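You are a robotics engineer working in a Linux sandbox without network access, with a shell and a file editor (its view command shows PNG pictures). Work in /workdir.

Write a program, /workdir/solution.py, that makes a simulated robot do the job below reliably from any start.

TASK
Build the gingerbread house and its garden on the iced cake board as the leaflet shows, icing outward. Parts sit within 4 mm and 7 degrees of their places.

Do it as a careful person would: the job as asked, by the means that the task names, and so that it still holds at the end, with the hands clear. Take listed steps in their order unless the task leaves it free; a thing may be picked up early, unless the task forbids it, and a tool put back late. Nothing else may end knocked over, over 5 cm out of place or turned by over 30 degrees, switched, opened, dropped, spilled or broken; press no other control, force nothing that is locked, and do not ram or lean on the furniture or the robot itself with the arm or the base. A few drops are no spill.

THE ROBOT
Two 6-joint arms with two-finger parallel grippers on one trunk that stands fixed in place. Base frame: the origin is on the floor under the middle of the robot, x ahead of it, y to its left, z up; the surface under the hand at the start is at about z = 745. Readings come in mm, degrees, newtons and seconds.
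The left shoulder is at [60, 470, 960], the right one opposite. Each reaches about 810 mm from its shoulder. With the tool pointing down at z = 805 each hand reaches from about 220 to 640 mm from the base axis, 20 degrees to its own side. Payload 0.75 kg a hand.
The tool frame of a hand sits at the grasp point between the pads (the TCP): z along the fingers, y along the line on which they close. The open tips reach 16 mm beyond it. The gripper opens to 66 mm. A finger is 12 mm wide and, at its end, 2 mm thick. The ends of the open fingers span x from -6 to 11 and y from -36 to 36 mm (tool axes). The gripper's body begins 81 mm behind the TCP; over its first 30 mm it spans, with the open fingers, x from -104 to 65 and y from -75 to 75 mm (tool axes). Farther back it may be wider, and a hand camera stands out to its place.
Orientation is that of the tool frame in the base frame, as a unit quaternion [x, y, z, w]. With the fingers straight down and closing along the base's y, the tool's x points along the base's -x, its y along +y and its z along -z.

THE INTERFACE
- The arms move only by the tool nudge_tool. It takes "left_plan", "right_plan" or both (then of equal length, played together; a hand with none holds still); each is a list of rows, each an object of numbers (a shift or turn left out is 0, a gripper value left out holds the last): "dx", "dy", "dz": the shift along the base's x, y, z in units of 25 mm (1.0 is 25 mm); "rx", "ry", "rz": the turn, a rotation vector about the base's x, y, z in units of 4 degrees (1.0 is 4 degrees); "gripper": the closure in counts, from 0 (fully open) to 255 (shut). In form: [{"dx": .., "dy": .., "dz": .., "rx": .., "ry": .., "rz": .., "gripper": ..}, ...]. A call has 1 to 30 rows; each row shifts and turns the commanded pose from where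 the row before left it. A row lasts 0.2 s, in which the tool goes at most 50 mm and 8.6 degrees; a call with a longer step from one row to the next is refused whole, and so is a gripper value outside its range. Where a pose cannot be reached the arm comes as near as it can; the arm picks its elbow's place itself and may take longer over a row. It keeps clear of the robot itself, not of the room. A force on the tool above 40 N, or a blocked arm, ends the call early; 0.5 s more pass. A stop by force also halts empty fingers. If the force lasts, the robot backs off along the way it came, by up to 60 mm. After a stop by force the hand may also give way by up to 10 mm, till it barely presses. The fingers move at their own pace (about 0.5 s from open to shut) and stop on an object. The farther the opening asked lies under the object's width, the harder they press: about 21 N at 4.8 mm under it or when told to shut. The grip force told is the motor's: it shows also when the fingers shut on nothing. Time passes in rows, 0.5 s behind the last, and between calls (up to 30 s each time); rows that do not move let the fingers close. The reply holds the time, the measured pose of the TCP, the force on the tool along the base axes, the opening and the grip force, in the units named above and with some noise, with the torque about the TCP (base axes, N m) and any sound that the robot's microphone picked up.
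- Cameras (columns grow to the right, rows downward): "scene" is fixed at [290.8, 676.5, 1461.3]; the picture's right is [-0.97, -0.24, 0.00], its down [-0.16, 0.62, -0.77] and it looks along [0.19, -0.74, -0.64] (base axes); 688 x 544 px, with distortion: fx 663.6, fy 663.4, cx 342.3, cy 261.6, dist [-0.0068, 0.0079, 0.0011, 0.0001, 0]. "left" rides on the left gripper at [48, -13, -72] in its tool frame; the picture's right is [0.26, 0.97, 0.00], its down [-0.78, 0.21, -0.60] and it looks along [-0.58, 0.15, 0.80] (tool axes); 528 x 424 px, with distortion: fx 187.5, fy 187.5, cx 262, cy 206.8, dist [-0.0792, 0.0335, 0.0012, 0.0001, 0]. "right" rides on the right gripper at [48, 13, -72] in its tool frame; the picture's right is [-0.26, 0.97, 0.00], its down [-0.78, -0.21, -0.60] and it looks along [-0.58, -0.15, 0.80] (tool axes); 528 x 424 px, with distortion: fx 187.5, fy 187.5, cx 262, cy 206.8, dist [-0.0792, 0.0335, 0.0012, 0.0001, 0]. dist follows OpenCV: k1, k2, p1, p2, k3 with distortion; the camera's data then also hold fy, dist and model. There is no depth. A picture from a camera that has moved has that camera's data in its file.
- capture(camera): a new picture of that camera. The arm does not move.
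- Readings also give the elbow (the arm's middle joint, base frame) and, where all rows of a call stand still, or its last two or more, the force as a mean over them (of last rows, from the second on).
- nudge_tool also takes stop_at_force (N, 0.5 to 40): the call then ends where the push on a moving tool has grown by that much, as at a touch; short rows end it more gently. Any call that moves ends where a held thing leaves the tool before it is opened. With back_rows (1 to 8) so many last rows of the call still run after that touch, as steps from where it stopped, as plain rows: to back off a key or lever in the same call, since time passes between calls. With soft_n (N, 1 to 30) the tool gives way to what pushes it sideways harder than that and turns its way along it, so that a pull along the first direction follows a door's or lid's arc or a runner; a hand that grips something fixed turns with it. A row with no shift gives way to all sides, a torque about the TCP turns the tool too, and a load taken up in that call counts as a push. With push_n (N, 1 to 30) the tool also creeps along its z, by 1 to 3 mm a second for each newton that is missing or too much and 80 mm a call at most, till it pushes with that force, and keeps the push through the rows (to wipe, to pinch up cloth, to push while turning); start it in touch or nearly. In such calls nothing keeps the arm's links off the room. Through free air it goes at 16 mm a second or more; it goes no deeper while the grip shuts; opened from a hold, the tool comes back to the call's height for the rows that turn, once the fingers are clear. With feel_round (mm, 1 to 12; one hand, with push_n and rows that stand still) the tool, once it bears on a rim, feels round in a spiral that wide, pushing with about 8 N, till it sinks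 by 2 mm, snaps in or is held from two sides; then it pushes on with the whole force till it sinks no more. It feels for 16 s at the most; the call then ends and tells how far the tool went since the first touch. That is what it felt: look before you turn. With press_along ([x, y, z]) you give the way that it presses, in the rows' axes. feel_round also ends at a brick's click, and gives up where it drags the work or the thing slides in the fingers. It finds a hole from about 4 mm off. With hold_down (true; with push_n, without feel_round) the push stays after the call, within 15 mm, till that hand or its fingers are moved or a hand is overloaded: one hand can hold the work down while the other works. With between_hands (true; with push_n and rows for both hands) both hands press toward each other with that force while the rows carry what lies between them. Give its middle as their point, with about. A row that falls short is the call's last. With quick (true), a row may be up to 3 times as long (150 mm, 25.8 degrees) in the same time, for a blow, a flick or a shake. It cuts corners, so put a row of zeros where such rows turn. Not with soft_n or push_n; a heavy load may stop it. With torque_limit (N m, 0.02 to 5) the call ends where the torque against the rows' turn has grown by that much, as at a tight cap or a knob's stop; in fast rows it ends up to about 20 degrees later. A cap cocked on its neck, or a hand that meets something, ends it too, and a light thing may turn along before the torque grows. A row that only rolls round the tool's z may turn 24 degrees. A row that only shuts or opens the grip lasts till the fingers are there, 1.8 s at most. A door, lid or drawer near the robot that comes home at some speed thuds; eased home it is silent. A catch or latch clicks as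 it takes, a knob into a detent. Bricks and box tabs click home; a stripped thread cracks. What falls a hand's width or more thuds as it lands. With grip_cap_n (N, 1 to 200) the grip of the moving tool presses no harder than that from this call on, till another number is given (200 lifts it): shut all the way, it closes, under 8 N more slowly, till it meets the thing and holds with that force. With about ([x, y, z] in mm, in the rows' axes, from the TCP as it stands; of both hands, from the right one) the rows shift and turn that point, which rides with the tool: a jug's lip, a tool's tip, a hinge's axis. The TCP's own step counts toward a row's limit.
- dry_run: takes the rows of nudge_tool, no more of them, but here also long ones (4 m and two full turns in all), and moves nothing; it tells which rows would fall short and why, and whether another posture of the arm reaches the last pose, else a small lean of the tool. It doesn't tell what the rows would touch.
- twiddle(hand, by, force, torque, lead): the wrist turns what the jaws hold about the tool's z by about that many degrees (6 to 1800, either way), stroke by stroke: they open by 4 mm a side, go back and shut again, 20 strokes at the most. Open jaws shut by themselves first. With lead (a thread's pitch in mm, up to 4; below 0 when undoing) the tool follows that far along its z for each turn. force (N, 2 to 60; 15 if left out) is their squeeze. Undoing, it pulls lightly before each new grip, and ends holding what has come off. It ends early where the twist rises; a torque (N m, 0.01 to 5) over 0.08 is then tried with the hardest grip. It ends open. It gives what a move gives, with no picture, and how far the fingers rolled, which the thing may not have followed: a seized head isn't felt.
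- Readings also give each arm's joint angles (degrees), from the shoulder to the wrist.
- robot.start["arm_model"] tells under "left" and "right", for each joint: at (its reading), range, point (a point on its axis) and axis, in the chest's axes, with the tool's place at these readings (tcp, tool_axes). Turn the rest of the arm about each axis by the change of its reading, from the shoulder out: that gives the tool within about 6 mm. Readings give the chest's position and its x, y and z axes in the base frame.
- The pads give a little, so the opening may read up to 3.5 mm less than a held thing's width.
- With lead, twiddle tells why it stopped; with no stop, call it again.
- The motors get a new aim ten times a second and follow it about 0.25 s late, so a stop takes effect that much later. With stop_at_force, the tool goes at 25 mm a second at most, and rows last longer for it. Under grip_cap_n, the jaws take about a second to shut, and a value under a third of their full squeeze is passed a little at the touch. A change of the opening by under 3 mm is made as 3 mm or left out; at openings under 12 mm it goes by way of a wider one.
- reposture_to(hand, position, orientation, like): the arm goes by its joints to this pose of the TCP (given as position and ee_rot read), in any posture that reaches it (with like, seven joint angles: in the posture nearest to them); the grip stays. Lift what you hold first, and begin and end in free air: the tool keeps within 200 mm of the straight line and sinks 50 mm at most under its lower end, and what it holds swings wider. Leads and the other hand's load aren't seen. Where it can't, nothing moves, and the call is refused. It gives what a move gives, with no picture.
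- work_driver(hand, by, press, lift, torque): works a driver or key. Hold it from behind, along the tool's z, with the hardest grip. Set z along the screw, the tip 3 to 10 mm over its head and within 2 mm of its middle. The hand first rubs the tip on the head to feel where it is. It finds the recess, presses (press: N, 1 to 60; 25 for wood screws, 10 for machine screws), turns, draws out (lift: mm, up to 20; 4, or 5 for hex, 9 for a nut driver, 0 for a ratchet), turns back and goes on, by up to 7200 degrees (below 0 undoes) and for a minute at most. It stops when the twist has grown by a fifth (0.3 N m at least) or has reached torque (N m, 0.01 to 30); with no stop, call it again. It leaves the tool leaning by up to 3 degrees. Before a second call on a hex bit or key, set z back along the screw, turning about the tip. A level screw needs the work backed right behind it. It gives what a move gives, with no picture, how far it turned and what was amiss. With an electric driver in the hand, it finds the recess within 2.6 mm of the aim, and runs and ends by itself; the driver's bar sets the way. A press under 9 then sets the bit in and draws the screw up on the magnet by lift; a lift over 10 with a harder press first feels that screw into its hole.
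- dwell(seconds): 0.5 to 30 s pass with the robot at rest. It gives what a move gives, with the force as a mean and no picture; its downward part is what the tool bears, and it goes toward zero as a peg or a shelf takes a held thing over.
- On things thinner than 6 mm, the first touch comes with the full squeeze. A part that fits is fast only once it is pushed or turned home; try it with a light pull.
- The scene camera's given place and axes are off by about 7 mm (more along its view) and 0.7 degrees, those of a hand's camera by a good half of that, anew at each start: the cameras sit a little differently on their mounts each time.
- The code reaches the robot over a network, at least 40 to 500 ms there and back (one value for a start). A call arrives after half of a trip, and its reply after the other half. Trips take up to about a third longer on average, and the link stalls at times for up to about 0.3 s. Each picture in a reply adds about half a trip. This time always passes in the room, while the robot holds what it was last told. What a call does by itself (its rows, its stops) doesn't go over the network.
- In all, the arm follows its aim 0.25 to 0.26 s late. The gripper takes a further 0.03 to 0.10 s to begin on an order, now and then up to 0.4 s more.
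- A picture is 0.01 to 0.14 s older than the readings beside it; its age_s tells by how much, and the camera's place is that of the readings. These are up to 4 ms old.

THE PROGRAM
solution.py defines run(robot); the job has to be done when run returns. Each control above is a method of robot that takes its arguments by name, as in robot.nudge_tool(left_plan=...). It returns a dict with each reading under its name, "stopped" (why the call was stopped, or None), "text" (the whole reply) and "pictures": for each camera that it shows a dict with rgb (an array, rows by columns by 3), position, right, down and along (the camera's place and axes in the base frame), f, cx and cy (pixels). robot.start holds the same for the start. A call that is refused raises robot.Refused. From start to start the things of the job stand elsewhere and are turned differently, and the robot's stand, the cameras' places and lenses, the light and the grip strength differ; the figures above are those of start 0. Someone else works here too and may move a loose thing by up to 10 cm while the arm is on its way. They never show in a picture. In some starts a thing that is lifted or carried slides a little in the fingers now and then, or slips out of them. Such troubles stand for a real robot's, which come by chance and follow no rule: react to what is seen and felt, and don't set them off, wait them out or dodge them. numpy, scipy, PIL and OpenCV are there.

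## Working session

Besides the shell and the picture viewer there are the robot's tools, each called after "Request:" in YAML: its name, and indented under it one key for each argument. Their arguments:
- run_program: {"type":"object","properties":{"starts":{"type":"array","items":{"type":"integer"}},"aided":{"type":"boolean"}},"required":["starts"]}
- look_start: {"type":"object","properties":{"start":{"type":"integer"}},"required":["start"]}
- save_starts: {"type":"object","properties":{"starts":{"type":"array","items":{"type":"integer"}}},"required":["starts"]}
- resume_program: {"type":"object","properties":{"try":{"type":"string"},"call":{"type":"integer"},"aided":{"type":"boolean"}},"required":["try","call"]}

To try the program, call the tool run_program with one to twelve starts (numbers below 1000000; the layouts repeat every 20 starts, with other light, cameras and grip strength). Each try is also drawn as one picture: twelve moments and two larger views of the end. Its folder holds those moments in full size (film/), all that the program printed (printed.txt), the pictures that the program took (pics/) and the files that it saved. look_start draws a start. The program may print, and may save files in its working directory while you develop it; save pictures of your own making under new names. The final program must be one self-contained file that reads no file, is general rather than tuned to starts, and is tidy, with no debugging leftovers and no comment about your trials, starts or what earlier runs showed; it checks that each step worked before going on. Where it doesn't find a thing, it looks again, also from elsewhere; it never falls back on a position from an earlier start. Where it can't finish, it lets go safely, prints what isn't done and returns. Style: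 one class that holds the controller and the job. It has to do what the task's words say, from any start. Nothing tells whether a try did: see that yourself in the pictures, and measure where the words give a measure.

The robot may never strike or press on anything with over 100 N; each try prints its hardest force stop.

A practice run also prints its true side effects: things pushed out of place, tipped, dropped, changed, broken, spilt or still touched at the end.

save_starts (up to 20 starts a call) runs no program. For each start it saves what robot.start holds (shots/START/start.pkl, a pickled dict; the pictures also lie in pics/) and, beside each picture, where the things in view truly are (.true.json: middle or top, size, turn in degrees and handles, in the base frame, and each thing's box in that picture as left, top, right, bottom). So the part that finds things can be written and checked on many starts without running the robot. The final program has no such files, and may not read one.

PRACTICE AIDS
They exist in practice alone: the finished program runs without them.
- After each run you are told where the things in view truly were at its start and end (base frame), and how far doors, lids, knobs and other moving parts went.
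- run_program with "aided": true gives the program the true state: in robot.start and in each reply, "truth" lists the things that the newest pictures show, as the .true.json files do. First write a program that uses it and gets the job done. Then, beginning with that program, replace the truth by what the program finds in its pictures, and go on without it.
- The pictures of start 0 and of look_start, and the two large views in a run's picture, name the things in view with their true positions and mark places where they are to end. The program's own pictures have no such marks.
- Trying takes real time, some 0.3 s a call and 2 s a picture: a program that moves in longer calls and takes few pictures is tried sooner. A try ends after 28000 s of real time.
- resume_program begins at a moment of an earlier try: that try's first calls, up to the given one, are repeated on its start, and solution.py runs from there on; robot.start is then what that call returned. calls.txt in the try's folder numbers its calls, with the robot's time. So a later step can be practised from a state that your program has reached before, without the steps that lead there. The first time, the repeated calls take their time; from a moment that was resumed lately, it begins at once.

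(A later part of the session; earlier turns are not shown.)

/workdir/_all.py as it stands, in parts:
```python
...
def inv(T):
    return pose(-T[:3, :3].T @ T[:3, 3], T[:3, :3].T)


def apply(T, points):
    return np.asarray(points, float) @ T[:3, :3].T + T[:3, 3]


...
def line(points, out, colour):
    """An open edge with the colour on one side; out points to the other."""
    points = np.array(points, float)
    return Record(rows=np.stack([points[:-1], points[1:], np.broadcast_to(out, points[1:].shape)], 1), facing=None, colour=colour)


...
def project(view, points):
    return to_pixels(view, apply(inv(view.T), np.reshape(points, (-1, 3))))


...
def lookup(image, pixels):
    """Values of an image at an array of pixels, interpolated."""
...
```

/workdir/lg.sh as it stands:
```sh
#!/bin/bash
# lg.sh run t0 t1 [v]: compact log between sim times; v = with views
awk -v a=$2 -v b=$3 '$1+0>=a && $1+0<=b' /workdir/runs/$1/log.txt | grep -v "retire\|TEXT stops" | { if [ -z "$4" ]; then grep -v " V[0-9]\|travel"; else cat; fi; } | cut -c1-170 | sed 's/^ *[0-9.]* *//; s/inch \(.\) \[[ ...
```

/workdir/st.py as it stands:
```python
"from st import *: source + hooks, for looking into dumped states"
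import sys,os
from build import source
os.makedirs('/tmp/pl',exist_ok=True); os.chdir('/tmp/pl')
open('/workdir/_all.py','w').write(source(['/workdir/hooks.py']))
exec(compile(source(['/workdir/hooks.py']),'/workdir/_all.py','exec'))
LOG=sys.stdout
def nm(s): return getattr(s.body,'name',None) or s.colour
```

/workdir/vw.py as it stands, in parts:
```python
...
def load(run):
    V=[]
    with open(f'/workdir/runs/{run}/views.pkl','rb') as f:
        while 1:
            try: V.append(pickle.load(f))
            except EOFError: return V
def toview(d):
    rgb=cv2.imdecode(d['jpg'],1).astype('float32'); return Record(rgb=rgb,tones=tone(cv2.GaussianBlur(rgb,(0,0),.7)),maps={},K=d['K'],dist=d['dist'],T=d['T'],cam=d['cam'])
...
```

```bash
cd /workdir && cat vw.py; ./lg.sh 018_start25 1500 1562 | cut -c1-300 | tail -22; python vw.py 018_start25 @lollipop s4 c150 255 257 259 260 262 263 271 272
```

```text
"usage: vw.py run idx... -> v/o.png with belief overlays"
from dev import *
FORMS={'board':BOARD,'leaflet':LEAFLET,**{n:f for n,(f,_) in HOLDERS.items()},**{n:k.form for n,k in KINDS.items()}}
def load(run):
    V=[]
    with open(f'/workdir/runs/{run}/views.pkl','rb') as f:
        while 1:
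            try: V.append(pickle.load(f))
            except EOFError: return V
def toview(d):
    rgb=cv2.imdecode(d['jpg'],1).astype('float32'); return Record(rgb=rgb,tones=tone(cv2.GaussianBlur(rgb,(0,0),.7)),maps={},K=d['K'],dist=d['dist'],T=d['T'],cam=d['cam'])
def scene_of(d):
    b=new_belief(); B=[new_frame(b,T,six(0,0),name=n,form=FORMS[n],colour=KINDS[n].colour if n in KINDS else 'icing' if n=='board' else 'wood') for n,T in d['bodies']]
    S=[solid(x.form,x.T,x.colour,x) for x in B]
    for h,(T,gap,q) in d['arms'].items(): S+=hand_solids(h,T,gap)+arm_solids(h,q)
    return B,S
def overlay(d,focus=None,size=130,s=3):
    v=toview(d); B,S=scene_of(d); im=cv2.resize(v.rgb[...,::-1].astype('uint8'),None,fx=s,fy=s,interpolation=cv2.INTER_CUBIC)
    for b in B:
        if b.name=='leaflet': continue
        e=visible_edges(v,b,S)
        if len(e.uv)<3: continue
        measure_edges(v,e,2.5); good=(e.merit>.2)&(np.abs(misses(v,e)[0])<1.3)
        for u,g in zip(e.uv,good): cv2.circle(im,tuple(map(int,(u+.5)*s)),1,(255,255,0) if g else (255,0,255),-1)
    if focus:
        c=[b for b in B if b.name.startswith(focus.rstrip('12'))][-1 if focus[-1]=='2' else 0]; u=project(v,apply(c.T,c.form.middle))[0]
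        x,y=[int(np.clip(u[k]-size,0,v.rgb.shape[1-k]-2*size)*s) for k in(0,1)]; im=im[y:y+2*size*s,x:x+2*size*s]
    return im
if __name__=='__main__':
    ims=[]; cache={}; run=None; focus=None; size=100; cols=3
    for a in sys.argv[1:]:
        if '_start' in a: run=a; V=load(a)
        elif a[0]=='@': focus=a[1:] or None
        elif a[0]=='s': size=int(a[1:])
        elif a[0]=='c': cols=int(a[1:])
        else: im=overlay(V[int(a)],focus,size); im=cv2.resize(im,None,fx=1500/cols/im.shape[1],fy=1500/cols/im.shape[1],interpolation=cv2.INTER_AREA); cv2.putText(im,a,(5,20),0,.6,(0,255,255),2); ims.append(im)
    mont(ims,'/workdir/v/o.png',cols)
gr 44.0 n5 [0.1 -0.4 -0.1] 0.6deg; 
FOLLOW 92/124 moved 0.8 0.6deg
#1045 put white tree right
FOLLOW 72/102 moved 0.2 0.4deg
#1049 watch left
FOLLOW 193/223 moved 0.7 0.5deg
S h 92.5 top 92.5 (-0.0 0.9) ang 0.6 doubt 0.5 ERR [-0.1 0.7 1.2]
gr 19.6 n3 [0.5 1.8 1.2] 0.7deg; gr 2.2 n1 [0.1 0.1 -0.1] 0.5deg; h67.8 (-0.0 -0.3); h63.1 (0.2 -0.4); h55.4 (-0.7 0.7); h47.6 (-0.3 -0.3); h39.8 (-0.0 -0.8); h35.9 (0.4 -0.1); 
FOLLOW 130/169 moved 0.6 0.2deg
S h 36.0 top 36.1 (0.3 -1.1) ang 0.7 doubt 0.5 ERR [0.5 -0.4 0.7]
gr 1.0 n1 [-0.5 -0.5 0.7] 0.3deg; h32.5 (-0.8 0.6); h28.2 (0.0 0.0); h24.2 (0.8 -0.4); h19.0 (0.6 0.3); h15.2 (-0.9 0.3); h10.6 (0.2 -0.3); h5.4 (-0.1 -0.4); h1.1 (-0.5 -0.2); h0.3 (-1.2 0.4); 
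FOLLOW 94/143 moved 0.2 0.3deg
S h 0.4 top 0.4 (-1.0 0.0) ang 0.4 doubt 0.5 ERR [0.4 0.5 0.1]
gap r 16.0 -> 15.1 grip 0.1
gr 52.6 n6 [-0.2 -0.7 0.4] 0.2deg; 
FOLLOW 77/126 moved 1.7 1.7deg
S h 1.3 top 1.5 (-1.4 0.4) ang 2.1 doubt 0.6 ERR [-1. 0.9 1. ]
#1092 plan lollipop [40. -48. 41.]
PLAN l@[-0. -0. -0.] tilt 24 depth 16 l@[-0. -0. -0.] tilt 58 depth 16 cost 0.8 
#1092 pick lollipop left
```

```bash
cd /workdir && python vw.py 018_start25 @lollipop s70 c4 255 257 259 260 262 263 271 272
```

```text
(no output)
```

View /workdir/v/o.png

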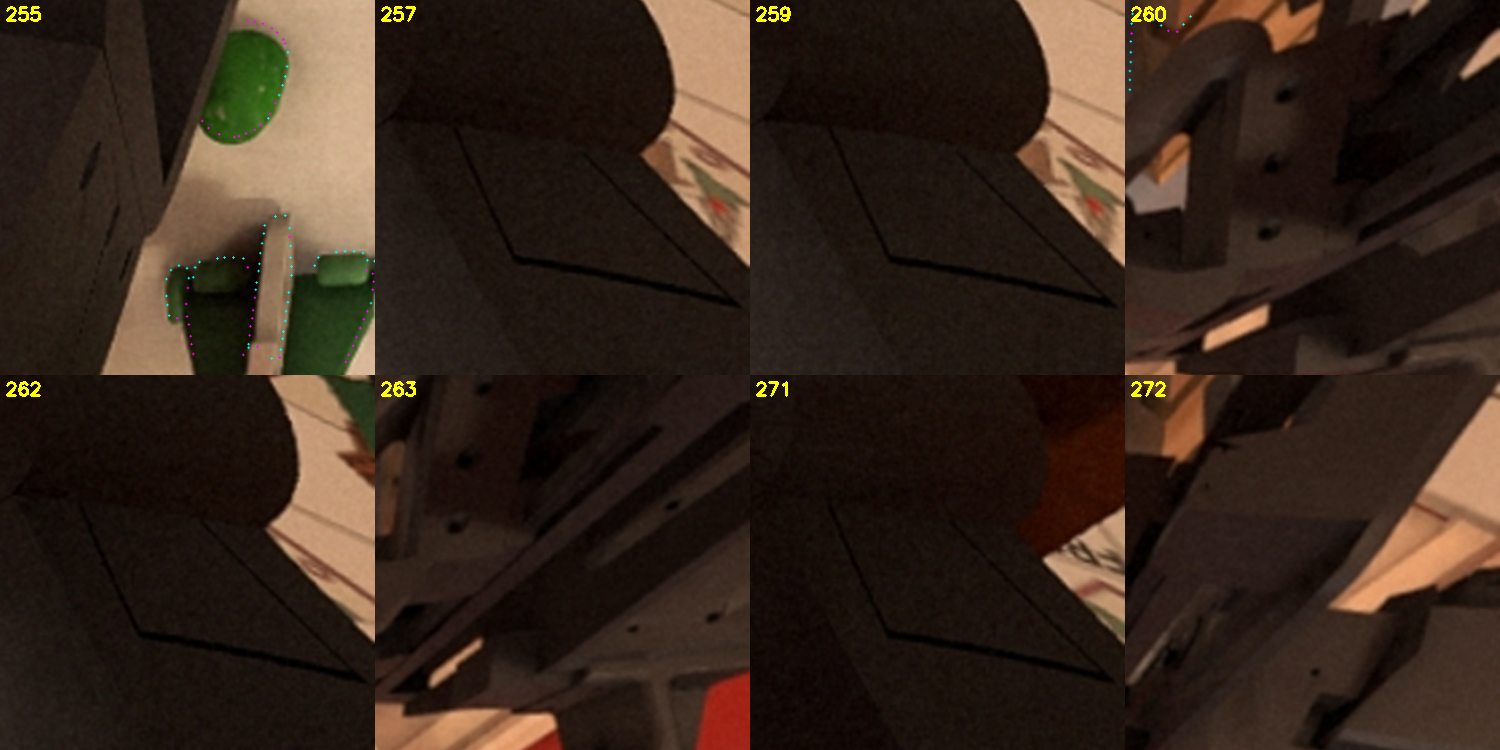

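```bash
cd /workdir && python vw.py 018_start25 @lollipop2 s80 c4 255 257 259 260 262 263 271 272
```

```text
(no output)
```

View /workdir/v/o.png

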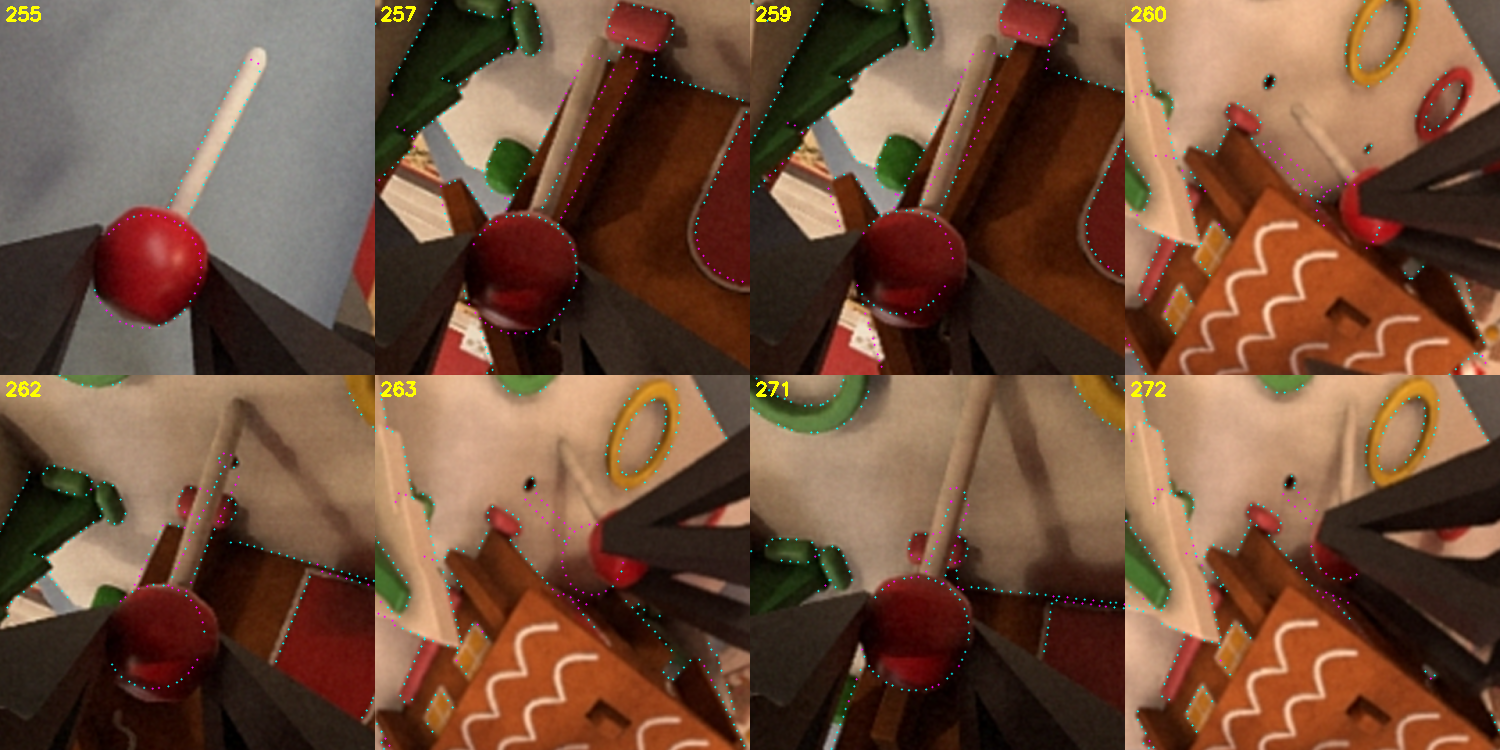

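```bash
cd /workdir; for s in 26 22; do a=$(grep -n "plan stick" runs/018_start$s/log.txt | head -1 | awk '{print $2}'); b=$(grep "plan green tree" runs/018_start$s/log.txt | head -1 | awk '{print $1}'); echo == $s $a $b; ./lg.sh 018_start$s $a $b v | sed -E 's/(V[0-9]+ .) [^V]*(stick [0-9]+\/[0-9]+!? [0-9.]+)/\1 \2/g; s/(board|wall|door gabl|window ga|roof|candy boa|lollipop|green tre|white tre|tree rack|panel rac|red gumdr|yellow gu|green gum) [0-9]+\/[0-9]+!? [0-9.]+;? ?//g' | cut -c1-200 | grep -v "travel\|^gap"; done; cat t40.py
```

```text
== 26 946.1 1041.3
V160 l V161 r V162 s 
FOLLOW 171/187 moved 1.1 0.5deg
S h -2.5 top -2.0 (-0.0 -0.3) ang 0.6 doubt 1.0 ERR [-0.1 1.9 -0.8]
#630 plan stick [0. 32. 134.]
PLAN r@[-0. 1. -0.] tilt 10 depth 14 r@[-0. 1. -0.] tilt 3 depth 14 cost 0.2 
#630 pick stick right
V163 r stick 68/103 0.8; gr 7.6 n2 [-0.4 -0.1 -0.5] 0.2deg; gr 27.5 n4 [0.1 -0.2 0.2] 0.4deg; 
gr 34.0 n4 [-0. -0.1 0.3] 0.5deg; V164 r V165 s 
FOLLOW 101/132 ->2 103/127 moved 3.8 0.3deg
#651 put stick right
V166 r V167 s 
FOLLOW 75/117 ->1 87/107 moved 6.6 1.5deg
#658 watch left
V168 l V169 r V170 s 
FOLLOW 121/178 ->1 127/176 moved 1.9 1.5deg
S h 30.0 top 30.4 (0.7 6.6) ang 0.4 doubt 1.0 ERR [0.8 0.2 6.1]
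gr 23.9 n3 [-0.8 0.5 -0. ] 0.5deg; gr 1.0 n1 [0.8 -0.9 -1.9] 0.4deg; gr 2.3 n1 [0.3 -0.4 0.6] 0.3deg; h3.5 (0.1 -0.4); V171 l V172 r V173 s 
FOLLOW 110/139 moved 0.2 0.3deg
S h 2.2 top 2.6 (1.3 -0.0) ang 0.5 doubt 1.0 ERR [0.8 -0.2 6.3]
gr 30.0 n4 [-0.2 -0.5 -0.3] 0.4deg; V174 l V175 r V176 s 
FOLLOW 144/170 moved 1.2 0.2deg
S h -0.0 top 0.2 (0.6 0.5) ang 0.3 doubt 1.0 ERR [0.8 -0.2 6. ]
#683 plan green tree [115. -20. 0.]
PLAN r@[0. 0. 27.] tilt 1 depth 49 r@[0. 0. 27.] tilt 1 depth 49 cost 1.2 
#683 pick green tree right
== 22 #575 1149.7
V0 s ; 
V1 s leaflet 180/180 0.8; V2 s leaflet 180/180 0.4; roof 45; V3 s leaflet 180/180 0.5; roof 45; 
#8 overlook 
V4 r stick 49/64 5.7; V5 s leaflet 179/180 0.4; roof 45; 
#11 overlook 
V6 r stick 34/45 2.4; V7 s leaflet 174/176 0.4; roof 43; 
#14 overlook 
V8 r leaflet 105/114 3.7; tree ra; V9 s leaflet 179/180 0.1; roof 43; 
#18 overlook 
V10 l leaflet 44/44 5.4; V11 s leaflet 160/160 0.1; roof 4; 
#21 overlook 
V12 r leaflet 44/44 1.9; candy boa 73/1; V13 s leaflet 158/159 0.1; roof 4; 
#25 overlook 
V14 l leaflet 59/77 2.3; roof 69/; V15 s leaflet 181/181 0.2; tree rack 46; 
#28 overlook 
V16 r leaflet 27/35 0.7; gre; V17 s leaflet 181/181 0.2; tree rack 46; 
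#31 overlook 
V18 r leaflet 111/112 0.9; V19 s leaflet 181/181 0.2; green t; 
#35 overlook 
V20 r leaflet 39/39 1.9; V21 s leaflet 179/180 0.1; white t; 
#38 overlook 
V22 l leaflet 95/97 2.7; roof 25/26; V23 s stick 11/19 0.2; 
#42 overlook 
V24 r stick 31/48! 0.3; V25 s leaflet 180/181 0.2; 
#46 prepare
#46 working_pose
(working_pose took 3.9s cpu)
#46 fetch board [512.1 -58.4 758.4]
#46 plan lollipop [-40. -48. 41.]
#46 plan lollipop [40. -48. 41.]
#46 plan red gumdrop [-70. -84. 0.]
#46 plan yellow gumdrop [0. -84. 0.]
#46 plan green gumdrop [70. -84. 0.]
(prepare took 10.6s cpu)
#46 plan wall [-46. 32. 0.]
PLAN l@[7. 0. 38.] tilt 39 depth 41 l@[7. 0. 38.] tilt 39 depth 41 cost 1.8 
#46 pick wall left
V26 l gl 5.8 n2 [-0.4 -0.9 0.4] 0.3deg; gl 55.6 n7 [0.1 -0.3 0.3] 0.2deg; 
gl 44.0 n5 [-0.4 0.5 -1.8] 0.2deg; V27 l V28 s 
FOLLOW 43/164 ->1 121/144 moved 15.9 15.7deg
gl 15.4 n3 [-1.1 0.5 -2.1] 0.6deg; 
SETBACK0 the wall has slid in the fingers
PRINT Setback: the wall has slid in the fingers.
#70 plan wall [-46. 32. 0.]
PLAN held l@[10. 0. 52.] tilt 55 depth 41 cost 0.7 
#70 put wall left
V29 l V30 s 
FOLLOW 103/120 ->1 109/120 moved 1.9 1.3deg
#76 watch right
V31 l V32 r V33 s 
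FOLLOW 217/227 moved 0.6 0.6deg
S h 24.6 top 25.3 (1.5 -0.2) ang 0.8 doubt 0.6 ERR [0.3 0.4 0.2]
gl 14.8 n3 [0. 0.5 -0.4] 0.4deg; h5.4 (-0.6 0.1); h1.0 (-0.2 -0.7); h0.3 (-1.2 0.6); V34 l V35 r V36 s 
FOLLOW 165/178 moved 0.5 0.8deg
S h -0.1 top 0.2 (0.2 0.5) ang 0.7 doubt 0.6 ERR [0.3 0.4 -0.4]
gl 56.7 n7 [-0.3 -0.3 -0.1] 0.2deg; V37 l V38 r V39 s 
FOLLOW 166/185 moved 0.7 0.8deg
S h -0.6 top -0.4 (0.1 0.4) ang 0.3 doubt 0.6 ERR [0.5 -0. -0.9]
#103 plan wall [46. 32. 0.]
PLAN l@[5. 0. 39.] tilt 41 depth 43 r@[-22. 0. 38.] tilt 38 depth 43 cost 4.0 
#103 pick wall left
V40 l gl 10.0 n2 [-0.4 -0.1 0.7] 0.1deg; gl 57.3 n7 [-0.4 0. 0.2] 0.4deg; 
gl 44.0 n5 [-0.7 -0.1 -1.1] 0.2deg; V41 l V42 s 
FOLLOW 154/185 ->1 164/189 moved 1.1 0.4deg
#125 hand_over wall right
V43 l ; V44 s ; 
FOLLOW 89/138 ->1 122/132 moved 8.1 1.9deg
#130 watch right
V45 r ; V46 l ; V47 s ; 
FOLLOW 208/219 moved 0.5 0.3deg
V48 r ; V49 l ; V50 s ; 
FOLLOW 204/215 moved 0.1 0.3deg
gr 5.3 n2 [0. 0.1 -0.8] 0.2deg; gr 56.8 n7 [-0.5 -0.1 0.6] 0.1deg; 
gl 58.6 n7 [-1.3 0.1 0. ] 0.4deg; V51 l ; V52 r ; V53 s ; 
FOLLOW 188/248 moved 0.9 0.2deg
#161 put wall right
V54 r V55 s 
FOLLOW 134/181 moved 0.6 0.5deg
#167 watch left
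V56 l V57 r V58 s 
FOLLOW 190/241 moved 0.3 0.8deg
S h 29.3 top 30.3 (0.1 -0.9) ang 1.1 doubt 0.6 ERR [0. -1.5 -1. ]
gr 19.8 n3 [0.6 2.1 1.1] 0.3deg; gr 2.4 n1 [0.2 0.6 -0. ] 0.4deg; h4.6 (0.5 -0.3); h0.9 (0.9 0.5); h0.3 (1.6 1.1); V59 l V60 r V61 s 
FOLLOW 162/195 moved 0.5 0.6deg
S h -0.5 top -0.4 (0.6 0.8) ang 0.2 doubt 0.7 ERR [0.3 -0.8 -0.8]
gr 58.9 n7 [-0.5 0.3 -0.2] 0.4deg; V62 l V63 r V64 s 
FOLLOW 177/189 moved 0.3 0.7deg
S h -0.7 top -0.3 (0.6 0.9) ang 0.9 doubt 0.7 ERR [0.4 -1.1 -1. ]
#195 plan door gable [0. -12.5 0. ]
PLAN l@[-7. 0. 87.] tilt 58 depth 46 l@[-7. 0. 87.] tilt 58 depth 46 cost 2.7 
#195 pick door gable left
V65 l gl 5.9 n2 [-1.5 0.2 -0.9] 0.1deg; gl 59.7 n7 [0. 0.1 0.3] 0.2deg; 
gl 44.0 n5 [-0.7 0.4 -2.3] 0.4deg; V66 l V67 s ; 
FOLLOW 100/124 moved 1.0 0.6deg
#217 put door gable left
V68 l V69 s 
FOLLOW 114/152 ->2 134/150 moved 0.2 0.3deg
#222 watch right
V70 l V71 r V72 s 
FOLLOW 304/348 moved 0.4 0.4deg
S h 79.2 top 79.2 (-0.1 -0.8) ang 0.8 doubt 0.5 ERR [1.1 -0.2 0.9]
gl 18.2 n3 [0.3 -0.2 2.1] 0.4deg; h58.6 (-0.1 0.5); h53.9 (-0.5 -0.1); h49.4 (-0.2 0.1); h40.8 (-0.2 -0.4); h33.5 (-0.4 -0.4); V73 l V74 r V75 s 
FOLLOW 208/258 moved 0.4 0.6deg
S h 32.0 top 32.3 (-0.9 -1.4) ang 0.4 doubt 0.4 ERR [0.3 0.3 -0.3]
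gl 1.6 n1 [-0.5 -1.2 3.1] 0.5deg; gl 3.3 n1 [0.1 0.2 -0. ] 0.1deg; h30.6 (0.5 2.3); h25.5 (-1.0 -0.0); h21.2 (-0.6 0.3); h14.6 (-1.1 0.1); h10.2 (-0.9 -0.0); h5.5 (-0.3 0.2); h1.2 (-0.7 -0.1); h1.0 (-
FOLLOW 170/219 ->2 185/223 moved 0.7 0.5deg
S h 0.4 top 0.5 (-0.6 0.4) ang 0.5 doubt 0.5 ERR [0.7 -0.3 -0.9]
gl 62.2 n7 [-1.1 0.2 -0.9] 0.3deg; V79 l V80 r V81 s 
FOLLOW 202/210 moved 1.2 0.1deg
S h -0.5 top -0.4 (-0.3 1.0) ang 0.5 doubt 0.4 ERR [0.9 0.3 -0.8]
#266 plan window gable [0. 76.5 0. ]
PLAN l@[15. 0. 73.] tilt 6 depth 55 r@[-21. 0. 70.] tilt 79 depth 47 cost 4.6 
#266 pick window gable left
V82 l gl 7.7 n2 [0.2 0.9 1.2] 0.2deg; gl 70.3 n8 [-0. 0.2 0.2] 0.3deg; 
gl 44.0 n5 [-0.7 -0. -2.3] 0.2deg; V83 l V84 s ; 
FOLLOW 93/125 ->2 111/135 moved 1.4 1.2deg
#289 hand_over window gable right
V85 l ; V86 s ; 
FOLLOW 128/164 moved 1.1 0.7deg
#294 watch right
V87 r ; V88 l ; V89 s ; 
FOLLOW 204/249 ->1 214/254 moved 0.9 0.6deg
V90 r ; V91 l ; V92 s ; 
FOLLOW 238/286 moved 0.1 0.2deg
gr 4.6 n2 [0.6 -0.2 -1.7] 0.6deg; gr 59.1 n7 [-0.5 -0.1 -0.5] 0.1deg; 
gl 71.0 n8 [-0.2 0.4 -0.8] 0.4deg; V93 l ; V94 r ; V95 s ; 
FOLLOW 130/249 ->4 172/229 moved 9.9 2.1deg
#330 put window gable right
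V96 r V97 s 
FOLLOW 55/102 ->2 94/100 moved 3.2 0.5deg
#333 watch left
V98 l V99 r V100 s 
FOLLOW 122/241 ->1 182/260 moved 11.5 3.2deg
S h 86.2 top 88.6 (-8.3 -0.1) ang 3.0 doubt 0.6 ERR [0.2 -0.7 -0.1]
gr 27.1 n4 [-0.5 -0.1 -0.3] 0.3deg; h55.8 (-0.4 1.1); h51.4 (0.2 -0.3); h44.7 (0.5 0.3); h36.7 (-0.5 1.4); h32.8 (-0.3 1.2); V101 l V102 r V103 s 
FOLLOW 125/165 ->1 134/163 moved 0.3 0.5deg
S h 34.1 top 34.1 (0.4 1.7) ang 1.0 doubt 0.7 ERR [-0.6 -0. -0.2]
gr 0.8 n1 [-0.1 -0.1 -0.8] 0.4deg; h28.5 (-0.0 1.0); h23.6 (-0.4 1.2); h17.7 (-0.5 0.7); h12.4 (0.1 0.3); h7.5 (0.0 1.1); h4.3 (0.5 -0.8); h-0.1 (0.1 0.4); h-0.6 (0.7 -0.4); V104 l V105 r V106 s 
FOLLOW 101/107 moved 0.6 0.4deg
S h 0.1 top 0.2 (0.3 0.4) ang 0.9 doubt 0.8 ERR [-0.6 -0.3 -0.2]
gr 62.8 n7 [-0.4 0.4 0.1] 0.2deg; V107 l V108 r V109 s 
FOLLOW 109/117 moved 0.8 1.0deg
S h -0.2 top -0.1 (0.3 0.4) ang 0.1 doubt 0.7 ERR [-0.5 -0.3 -0.5]
#375 rack_pose panel rack
#375 fetch panel rack [488.4 270.4 744.1]
#375 slide panel rack [488.4 270.4 744.1]
V110 l gl 4.7 n2 [0.2 -0.1 0.9] 0.4deg; gl 28.9 n4 [0.6 -0.1 0.5] 0.2deg; il [-1. 0.1 -0.7]; 
gl 70.0 n8 [3.9 -0.2 1.8] 0.7deg; il [5.2 0. 1.7]; 
gl 30.0 n4 [0.7 -0.4 -0.1] 0.5deg; gl 25.0 n3 [0.1 0.4 0. ] 0.2deg; V111 l 
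#407 plan roof [-73.9 32. 59.1]
PLAN l@[-23. 0. 43.] tilt 56 depth 55 r@[-4. 0. 84.] tilt 46 depth 25 cost 5.0 
#407 pick roof left
V112 l gl 6.5 n2 [-0.8 -0. -0.6] 0.5deg; gl 68.6 n8 [-0.1 -0.1 -0.1] 0.3deg; 
gl 44.0 n5 [-1.1 0.1 -1.3] 0.3deg; V113 l V114 s 
FOLLOW 157/172 moved 0.9 0.4deg
#430 hand_over roof right
V115 l ; V116 s ; 
FOLLOW 161/183 moved 0.2 0.3deg
V117 r ; V118 l ; V119 s ; 
FOLLOW 239/297 moved 0.2 0.1deg
gr 6.6 n2 [0.4 0.6 0.6] 0.0deg; gr 37.7 n5 [-0.2 -0.5 -0.9] 0.2deg; 
gl 71.0 n8 [-0.3 -0.1 -0.8] 0.1deg; V120 l ; V121 r ; V122 s ; 
FOLLOW 175/249 ->3 184/249 moved 3.6 0.8deg
#459 put roof right
V123 r V124 s 
FOLLOW 117/170 moved 1.8 0.3deg
#463 watch left
V125 l V126 r V127 s 
FOLLOW 190/255 ->1 198/258 moved 2.2 1.6deg
S h 35.3 top 35.5 (-1.8 2.0) ang 1.9 doubt 0.6 ERR [-0.2 1. 0.3]
gr 20.9 n3 [-0.5 0.3 0.3] 1.3deg; h11.1 (0.7 -0.4); h7.3 (0.8 -0.0); h3.1 (0.6 -0.1); h-0.6 (0.3 -0.1); h-2.2 (0.0 0.1); V128 l V129 r V130 s 
FOLLOW 129/171 moved 0.1 0.2deg
S h -1.8 top -1.5 (-0.4 -0.1) ang 1.5 doubt 0.6 ERR [0.1 1. -0.7]
gr 40.5 n5 [-0.4 0.3 0.2] 0.3deg; V131 l V132 r V133 s 
FOLLOW 142/181 moved 0.5 1.0deg
S h -2.1 top -1.2 (-0.7 -0.2) ang 1.5 doubt 0.5 ERR [-0.3 2. -0.1]
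#490 plan roof [73.9 32. 59.1]
PLAN l@[3. 0. 73.] tilt 31 depth 45 r@[-57. 0. 28.] tilt 84 depth 14 cost 5.9 
#490 pick roof left
V134 l gl 6.6 n2 [-0.3 1. 0.3] 0.1deg; gl 59.4 n7 [0.3 -0.5 -0.2] 0.2deg; 
gl 44.0 n5 [-1.5 0.3 -2.7] 0.3deg; V135 l V136 s 
FOLLOW 116/156 moved 1.3 1.0deg
#512 hand_over roof right
V137 l ; V138 s ; 
FOLLOW 106/135 moved 0.5 0.4deg
V139 r ; V140 l ; V141 s ; 
FOLLOW 173/211 moved 0.2 0.3deg
gr 3.3 n1 [0.3 -1.6 -2. ] 1.0deg; gr 26.8 n4 [-1.2 -0.8 -1.7] 0.6deg; gr 2.5 n1 [0.4 1.1 1.3] 0.4deg; gr 1.7 n1 [0.3 0.3 1.8] 0.7deg; 
gl 60.7 n7 [0.4 1.2 -0.5] 0.2deg; V142 l ; V143 r ; V144 s ; 
FOLLOW 140/182 ->2 157/185 moved 4.1 1.2deg
#542 put roof right
V145 r V146 s 
FOLLOW 72/107 moved 0.4 0.2deg
#548 watch left
V147 l V148 r V149 s 
FOLLOW 98/160 moved 3.3 0.4deg
S h 35.1 top 35.5 (-3.9 0.9) ang 0.8 doubt 0.8 ERR [1. 0.1 -0.4]
gr 19.3 n3 [0.2 0.7 -0.1] 0.7deg; h11.2 (0.5 0.8); h8.0 (0.3 0.1); h4.0 (-0.2 -1.0); h0.2 (0.1 -0.0); h-1.6 (0.1 0.4); h-3.0 (0.3 0.4); V150 l V151 r V152 s 
FOLLOW 75/96 moved 0.4 1.1deg
S h -1.9 top -1.7 (1.1 0.9) ang 0.8 doubt 0.8 ERR [0.8 1.8 -0.5]
gr 30.2 n4 [0.5 -0. 0.7] 0.2deg; V153 l V154 r V155 s 
FOLLOW 82/102 moved 0.9 1.0deg
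S h -1.7 top -1.7 (0.8 0.1) ang 0.4 doubt 0.9 ERR [0.4 1.5 0.1]
#575 plan stick [0. 32. 134.]
PLAN r@[0. 1. -1.] tilt 20 depth 14 r@[0. 1. -1.] tilt 20 depth 14 cost 1.5 
#575 pick stick right
V156 r stick 65/116 1.7; gr 5.2 n2 [1.5 0.2 0.3] 0.3deg; gr 28.2 n4 [-0.4 -0.3 0.3] 0.3deg; 
gr 34.0 n4 [0. -0.4 -0.3] 0.3deg; V157 r V158 s 
FOLLOW 114/150 moved 0.6 0.7deg
#594 put stick right
V159 r V160 s 
FOLLOW 99/152 moved 0.4 0.2deg
#603 watch left
V161 l V162 r V163 s 
FOLLOW 159/236 moved 1.6 0.2deg
S h 27.2 top 27.7 (-0.8 0.3) ang 0.6 doubt 0.8 ERR [1.3 -0.1 7.4]
gr 20.1 n3 [0.8 0.6 0. ] 0.8deg; gr 1.0 n1 [0.6 0.7 1.6] 0.4deg; gr 1.8 n1 [0.6 0.6 2.6] 0.4deg; gr 2.7 n1 [-0.4 -0.3 -1.8] 0.7deg; h3.3 (0.0 0.1); V164 l V165 r V166 s 
FOLLOW 162/224 moved 0.3 0.1deg
S h 3.2 top 3.3 (0.2 0.0) ang 0.1 doubt 0.7 ERR [1.4 -0.1 7.3]
gr 30.1 n4 [0.7 -1.1 -0.1] 0.4deg; V167 l V168 r V169 s 
FOLLOW 148/195 moved 0.8 0.2deg
S h 1.0 top 1.2 (0.3 -0.2) ang 0.2 doubt 0.9 ERR [1.4 0.7 7.1]
#628 plan green tree [-115. -20. 0.]
PLAN r@[10. 0. 20.] tilt 37 depth 32 l@[-11. 0. 44.] tilt 37 depth 18 cost 4.3 
#628 pick green tree right
"replays sights of run 017 with made-up slips"
from st import *
import glob,re
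os.chdir("/workdir"); import st; st.LOG=open("/dev/null","w"); st.keep_view=lambda *a:""
def loadv(run):
    V=[]
    with open(f'{run}/views.pkl','rb') as f:
        while 1:
            try: V.append(pickle.load(f))
            except EOFError: return V
def toview(b,d):
    rgb=cv2.imdecode(d['jpg'],1).astype('float32'); v=Record(rgb=rgb,tones=tone(cv2.GaussianBlur(rgb,(0,0),.7)),maps={},K=d['K'],dist=d['dist'],T=d['T'])
    v.frame=b.overseer if d['cam']=='scene' else b.arms[d['cam']].camera
    if d['cam']!='scene': set_angles(b.belief,b.arms[d['cam']],d['q'][d['cam']])
    return v
if __name__=='__main__':
  rng=np.random.default_rng(1)
  for n in sys.argv[1:]:
    run=f'runs/017_start{n}'; V=loadv(run); last=None
    for f in sorted(glob.glob(run+'/si*.pkl')):
        c=int(f[-8:-4]); b=load_state(f); arm=next((a for a in b.arms.values() if a.held),None)
        if not arm: last=None; continue
        part=arm.held
        k=[x is part for x in b.bodies].index(True)
        if last==k: continue
        last=k
        D=[d for d in V if c<d['call']<=c+3]
        if len(D)<3: continue
        views=[toview(b,d) for d in D]; b.robot.truth=D[0]['truth']
        base=[b.board]+[x for x in b.company(part,part.kind.clear+90)[1:] if x.parent is b.board]
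        loosen(b.belief,part,six(.7,1.)); loosen(b.belief,b.board,six([.8,.8,.2],[.05,.05,.4]))
        for v in views: Builder.examine(b,v,base)
        k0=snapshot(b.belief); out=[]; t=time.process_time()
        for slip in (0,5,10,22):
            restore(b.belief,k0); down=world(arm.tool)[:3,:3].T@-Z*[1,0,1]
            if slip>12 and not part.form.slabs: continue
            part.T=pose(PINCH-unit(down)*slip)@pose(R=rot(Y*rng.normal()*2*DEG*(slip>0)))@pose(-PINCH)@part.T
            r=b.follow(views,part); K=apply(inv(world(b.board))@world(part),part.kind.keys)
            if not slip: K0=K; e=true_off(b,part)
            out.append('%s%s e%.1f'%('|'.join('%d/%d'%t[1:3] for t in b.trials),'' if r else '!',np.abs(K-K0).max()))
        print(n,c,part.name[:8],e[4:],'  '.join(out),'%.0fs'%(time.process_time()-t),flush=True)
```

```bash
cd /workdir && python vw.py @stick s130 c3 018_start26 166 168 174 018_start22 156 161 167
```

```text
(no output)
```

View /workdir/v/o.png

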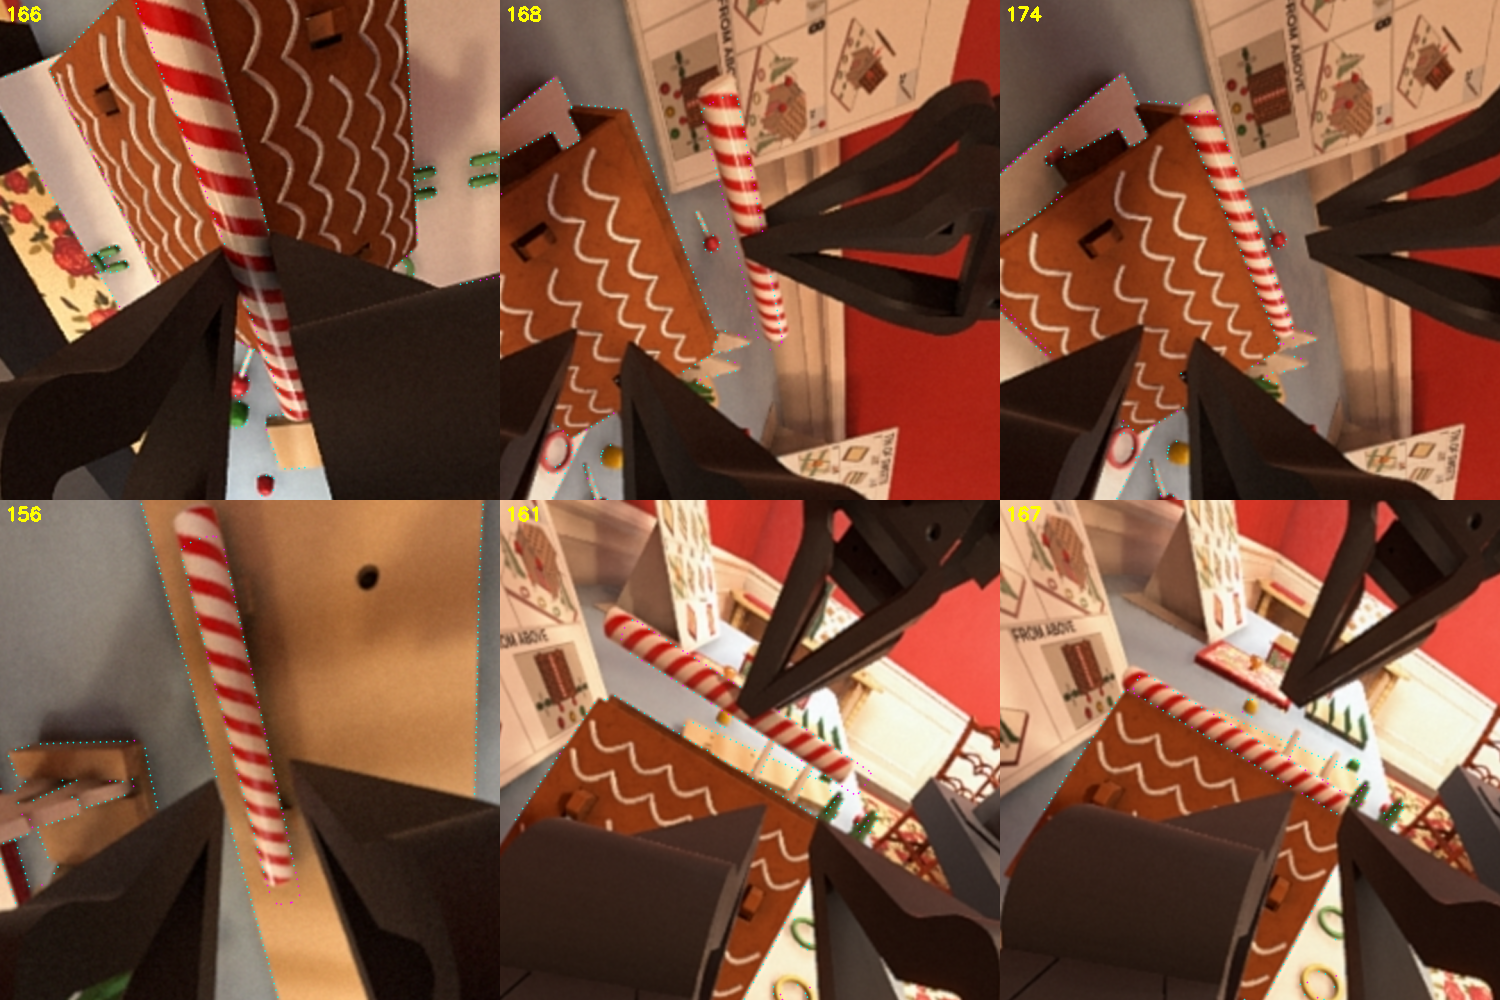

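```bash
cd /workdir && sed -n '/^def in_sight/,/^def /p;/^def lookup/,/^def /p;/^def make_view/,/^def /p' src/*.py | grep -v '^def \(first\|clear\)' | head -60; grep -n "^PINCH\|^GRIP\|^PLAY" src/*.py
cat > t50.py <<'E'
from vw import *
ims=[]
for run,idx in (('018_start26',(163,166,168,174)),('018_start22',(156,159,161,167))):
    V=load(run)
    for i in idx:
        d=V[i]; v=toview(d); T=[T for n,T in d['bodies'] if n=='stick'][0]
        eye=apply(inv(T),v.T[:3,3]); a0=np.arctan2(eye[1],eye[0])
        z,a=np.meshgrid(np.arange(-80,80,.125),np.radians(np.arange(-80,80,1.2))); 
        P=np.stack([6*np.cos(a0+a),6*np.sin(a0+a),z],-1)
        uv=project(v,apply(T,P.reshape(-1,3))).reshape(*z.shape,2)
        im=np.ascontiguousarray(lookup(v.rgb,uv)[...,::-1].clip(0,255).astype('uint8'))
        for zz in (-60,60): cv2.line(im,(int((zz+80)*8),0),(int((zz+80)*8),200),(255,255,0),1)
        ims.append(im)
cv2.imwrite('v/o.png',np.vstack(ims))
E
python t50.py
```

```text
def make_view(picture):
    K = np.array([[picture["f"], 0, picture["cx"]], [0, picture.get("fy", picture["f"]), picture["cy"]], [0, 0, 1.0]])
    rgb = np.asarray(picture["rgb"], np.float32)
    return Record(rgb=rgb, tones=tone(cv2.GaussianBlur(rgb, (0, 0), 0.7)), maps={}, K=K, T=camera_pose(picture),
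                  dist=np.array(picture.get("dist", np.zeros(5)), float))


def to_pixels(view, c):
def lookup(image, pixels):
    """Values of an image at an array of pixels, interpolated."""
    maps = pixels.reshape(-1, 2).astype(np.float32)
    padded = np.zeros((-(-max(len(maps), 1) // 512) * 512, 2), np.float32)
    padded[:len(maps)] = maps
    values = cv2.remap(image, padded.reshape(-1, 512, 2), None, cv2.INTER_LINEAR, borderMode=cv2.BORDER_REPLICATE)
    return values.reshape((-1,) + image.shape[2:])[:len(maps)].reshape(pixels.shape[:-1] + image.shape[2:])



# ---------------------------------------------------------------- the belief
# All poses are frames in one Kalman filter. A frame hangs on a parent; a tool's frame hangs on its arm, whose joints
# truly stand off their readings by a fixed amount and by a sag that grows with gravity's lever.

def new_belief():
def in_sight(view, scene, points, margin=2):
    sight = points - view.T[:3, 3]
    return inside(view, project(view, points), margin) & (first_hit(view, scene, unit(sight))[0] > np.linalg.norm(sight, axis=1) - 12)


src/bb_parts.py:28:GRIP = 16  # newtons that a cookie bears well
src/f_plan.py:4:PINCH = np.array([4.3, 0, 11.0])  # the middle of the finger tips' contact, in the tool's frame
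src/f_plan.py:6:PLAY = 9.0  # how much wider than a part the fingers open
```

View /workdir/v/o.png

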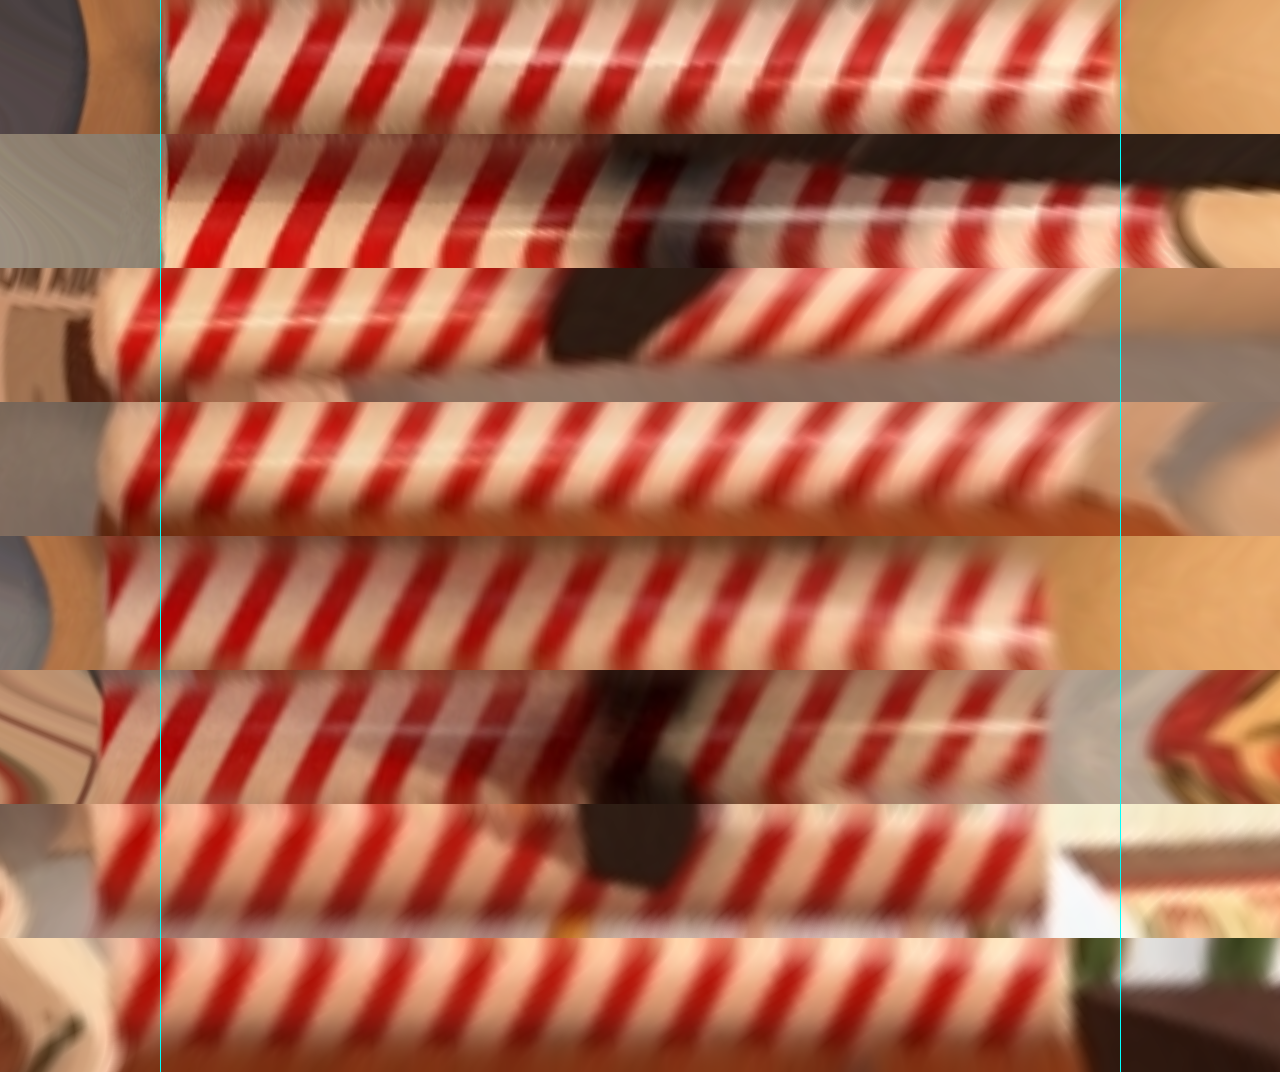

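```bash
cd /workdir && cat st.py | head -20; cat dev.py | head -20; sed -n '/^def new_frame/,/^def new_arm/p' src/cc_belief.py | head -70; cat runs/018_start*/log.txt | grep -c FOLLOW; cat runs/018_start*/log.txt | grep FOLLOW | awk '{split($3,a,"/"); r=a[2]>0?a[1]/a[2]:-1; h[int(r*10)]++} END{for(k in h) print k,h[k]}' | sort -n | tr '\n' ';'
```

```text
"from st import *: source + hooks, for looking into dumped states"
import sys,os
from build import source
os.makedirs('/tmp/pl',exist_ok=True); os.chdir('/tmp/pl')
open('/workdir/_all.py','w').write(source(['/workdir/hooks.py']))
exec(compile(source(['/workdir/hooks.py']),'/workdir/_all.py','exec'))
LOG=sys.stdout
def nm(s): return getattr(s.body,'name',None) or s.colour
import glob, pickle, json, os, sys
from build import source
open('/workdir/_all.py','w').write(source()); exec(compile(source(),'/workdir/_all.py','exec'),globals())
np.set_printoptions(precision=2,suppress=True,linewidth=190)
def draw(view,bodies,s=2,col=(0,255,255),pts=None):
    "bodies: list of (form,T)"
    im=cv2.resize(view.rgb[...,::-1].clip(0,255).astype('uint8'),None,fx=s,fy=s,interpolation=cv2.INTER_CUBIC)
    for form,T in bodies:
        e=apply(inv(T),view.T[:3,3]); rows,_=outline(form,e)
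        for a,b,_ in rows:
            n=int(np.linalg.norm(b-a)/1.0)+2; P=apply(T,np.linspace(a,b,n)); d=P-view.T[:3,3]; L=np.linalg.norm(d,axis=1); d/=L[:,None]
            ok=np.ones(n,bool)
            for f2,T2 in bodies: ok&=cast(f2,apply(inv(T2),view.T[:3,3]),d@T2[:3,:3])>L-3
            uv=project(view,P); ok&=inside(view,uv,0)
            for u in ((uv[ok]+.5)*s-.5).round().astype(int): im[min(u[1],im.shape[0]-1),min(u[0],im.shape[1]-1)]=col
    if pts is not None:
        for u in ((pts+.5)*s-.5).round().astype(int): cv2.circle(im,tuple(map(int,u)),1,(255,0,0),-1)
    return im
def shots(run,cam=None):
    "list of (view, reply-with-readings, tag) from an exploration log"
def new_frame(belief, T, sigma, parent=None, arm=None, **more):
    belief.frames.append(Record(T=T, parent=parent, arm=arm, at=new_unknowns(belief, sigma), **more))
    return belief.frames[-1]


def new_arm(belief, hand, q, mount):
1651
0 5;1 11;2 15;3 21;4 43;5 115;6 221;7 354;8 496;9 348;10 22;
```

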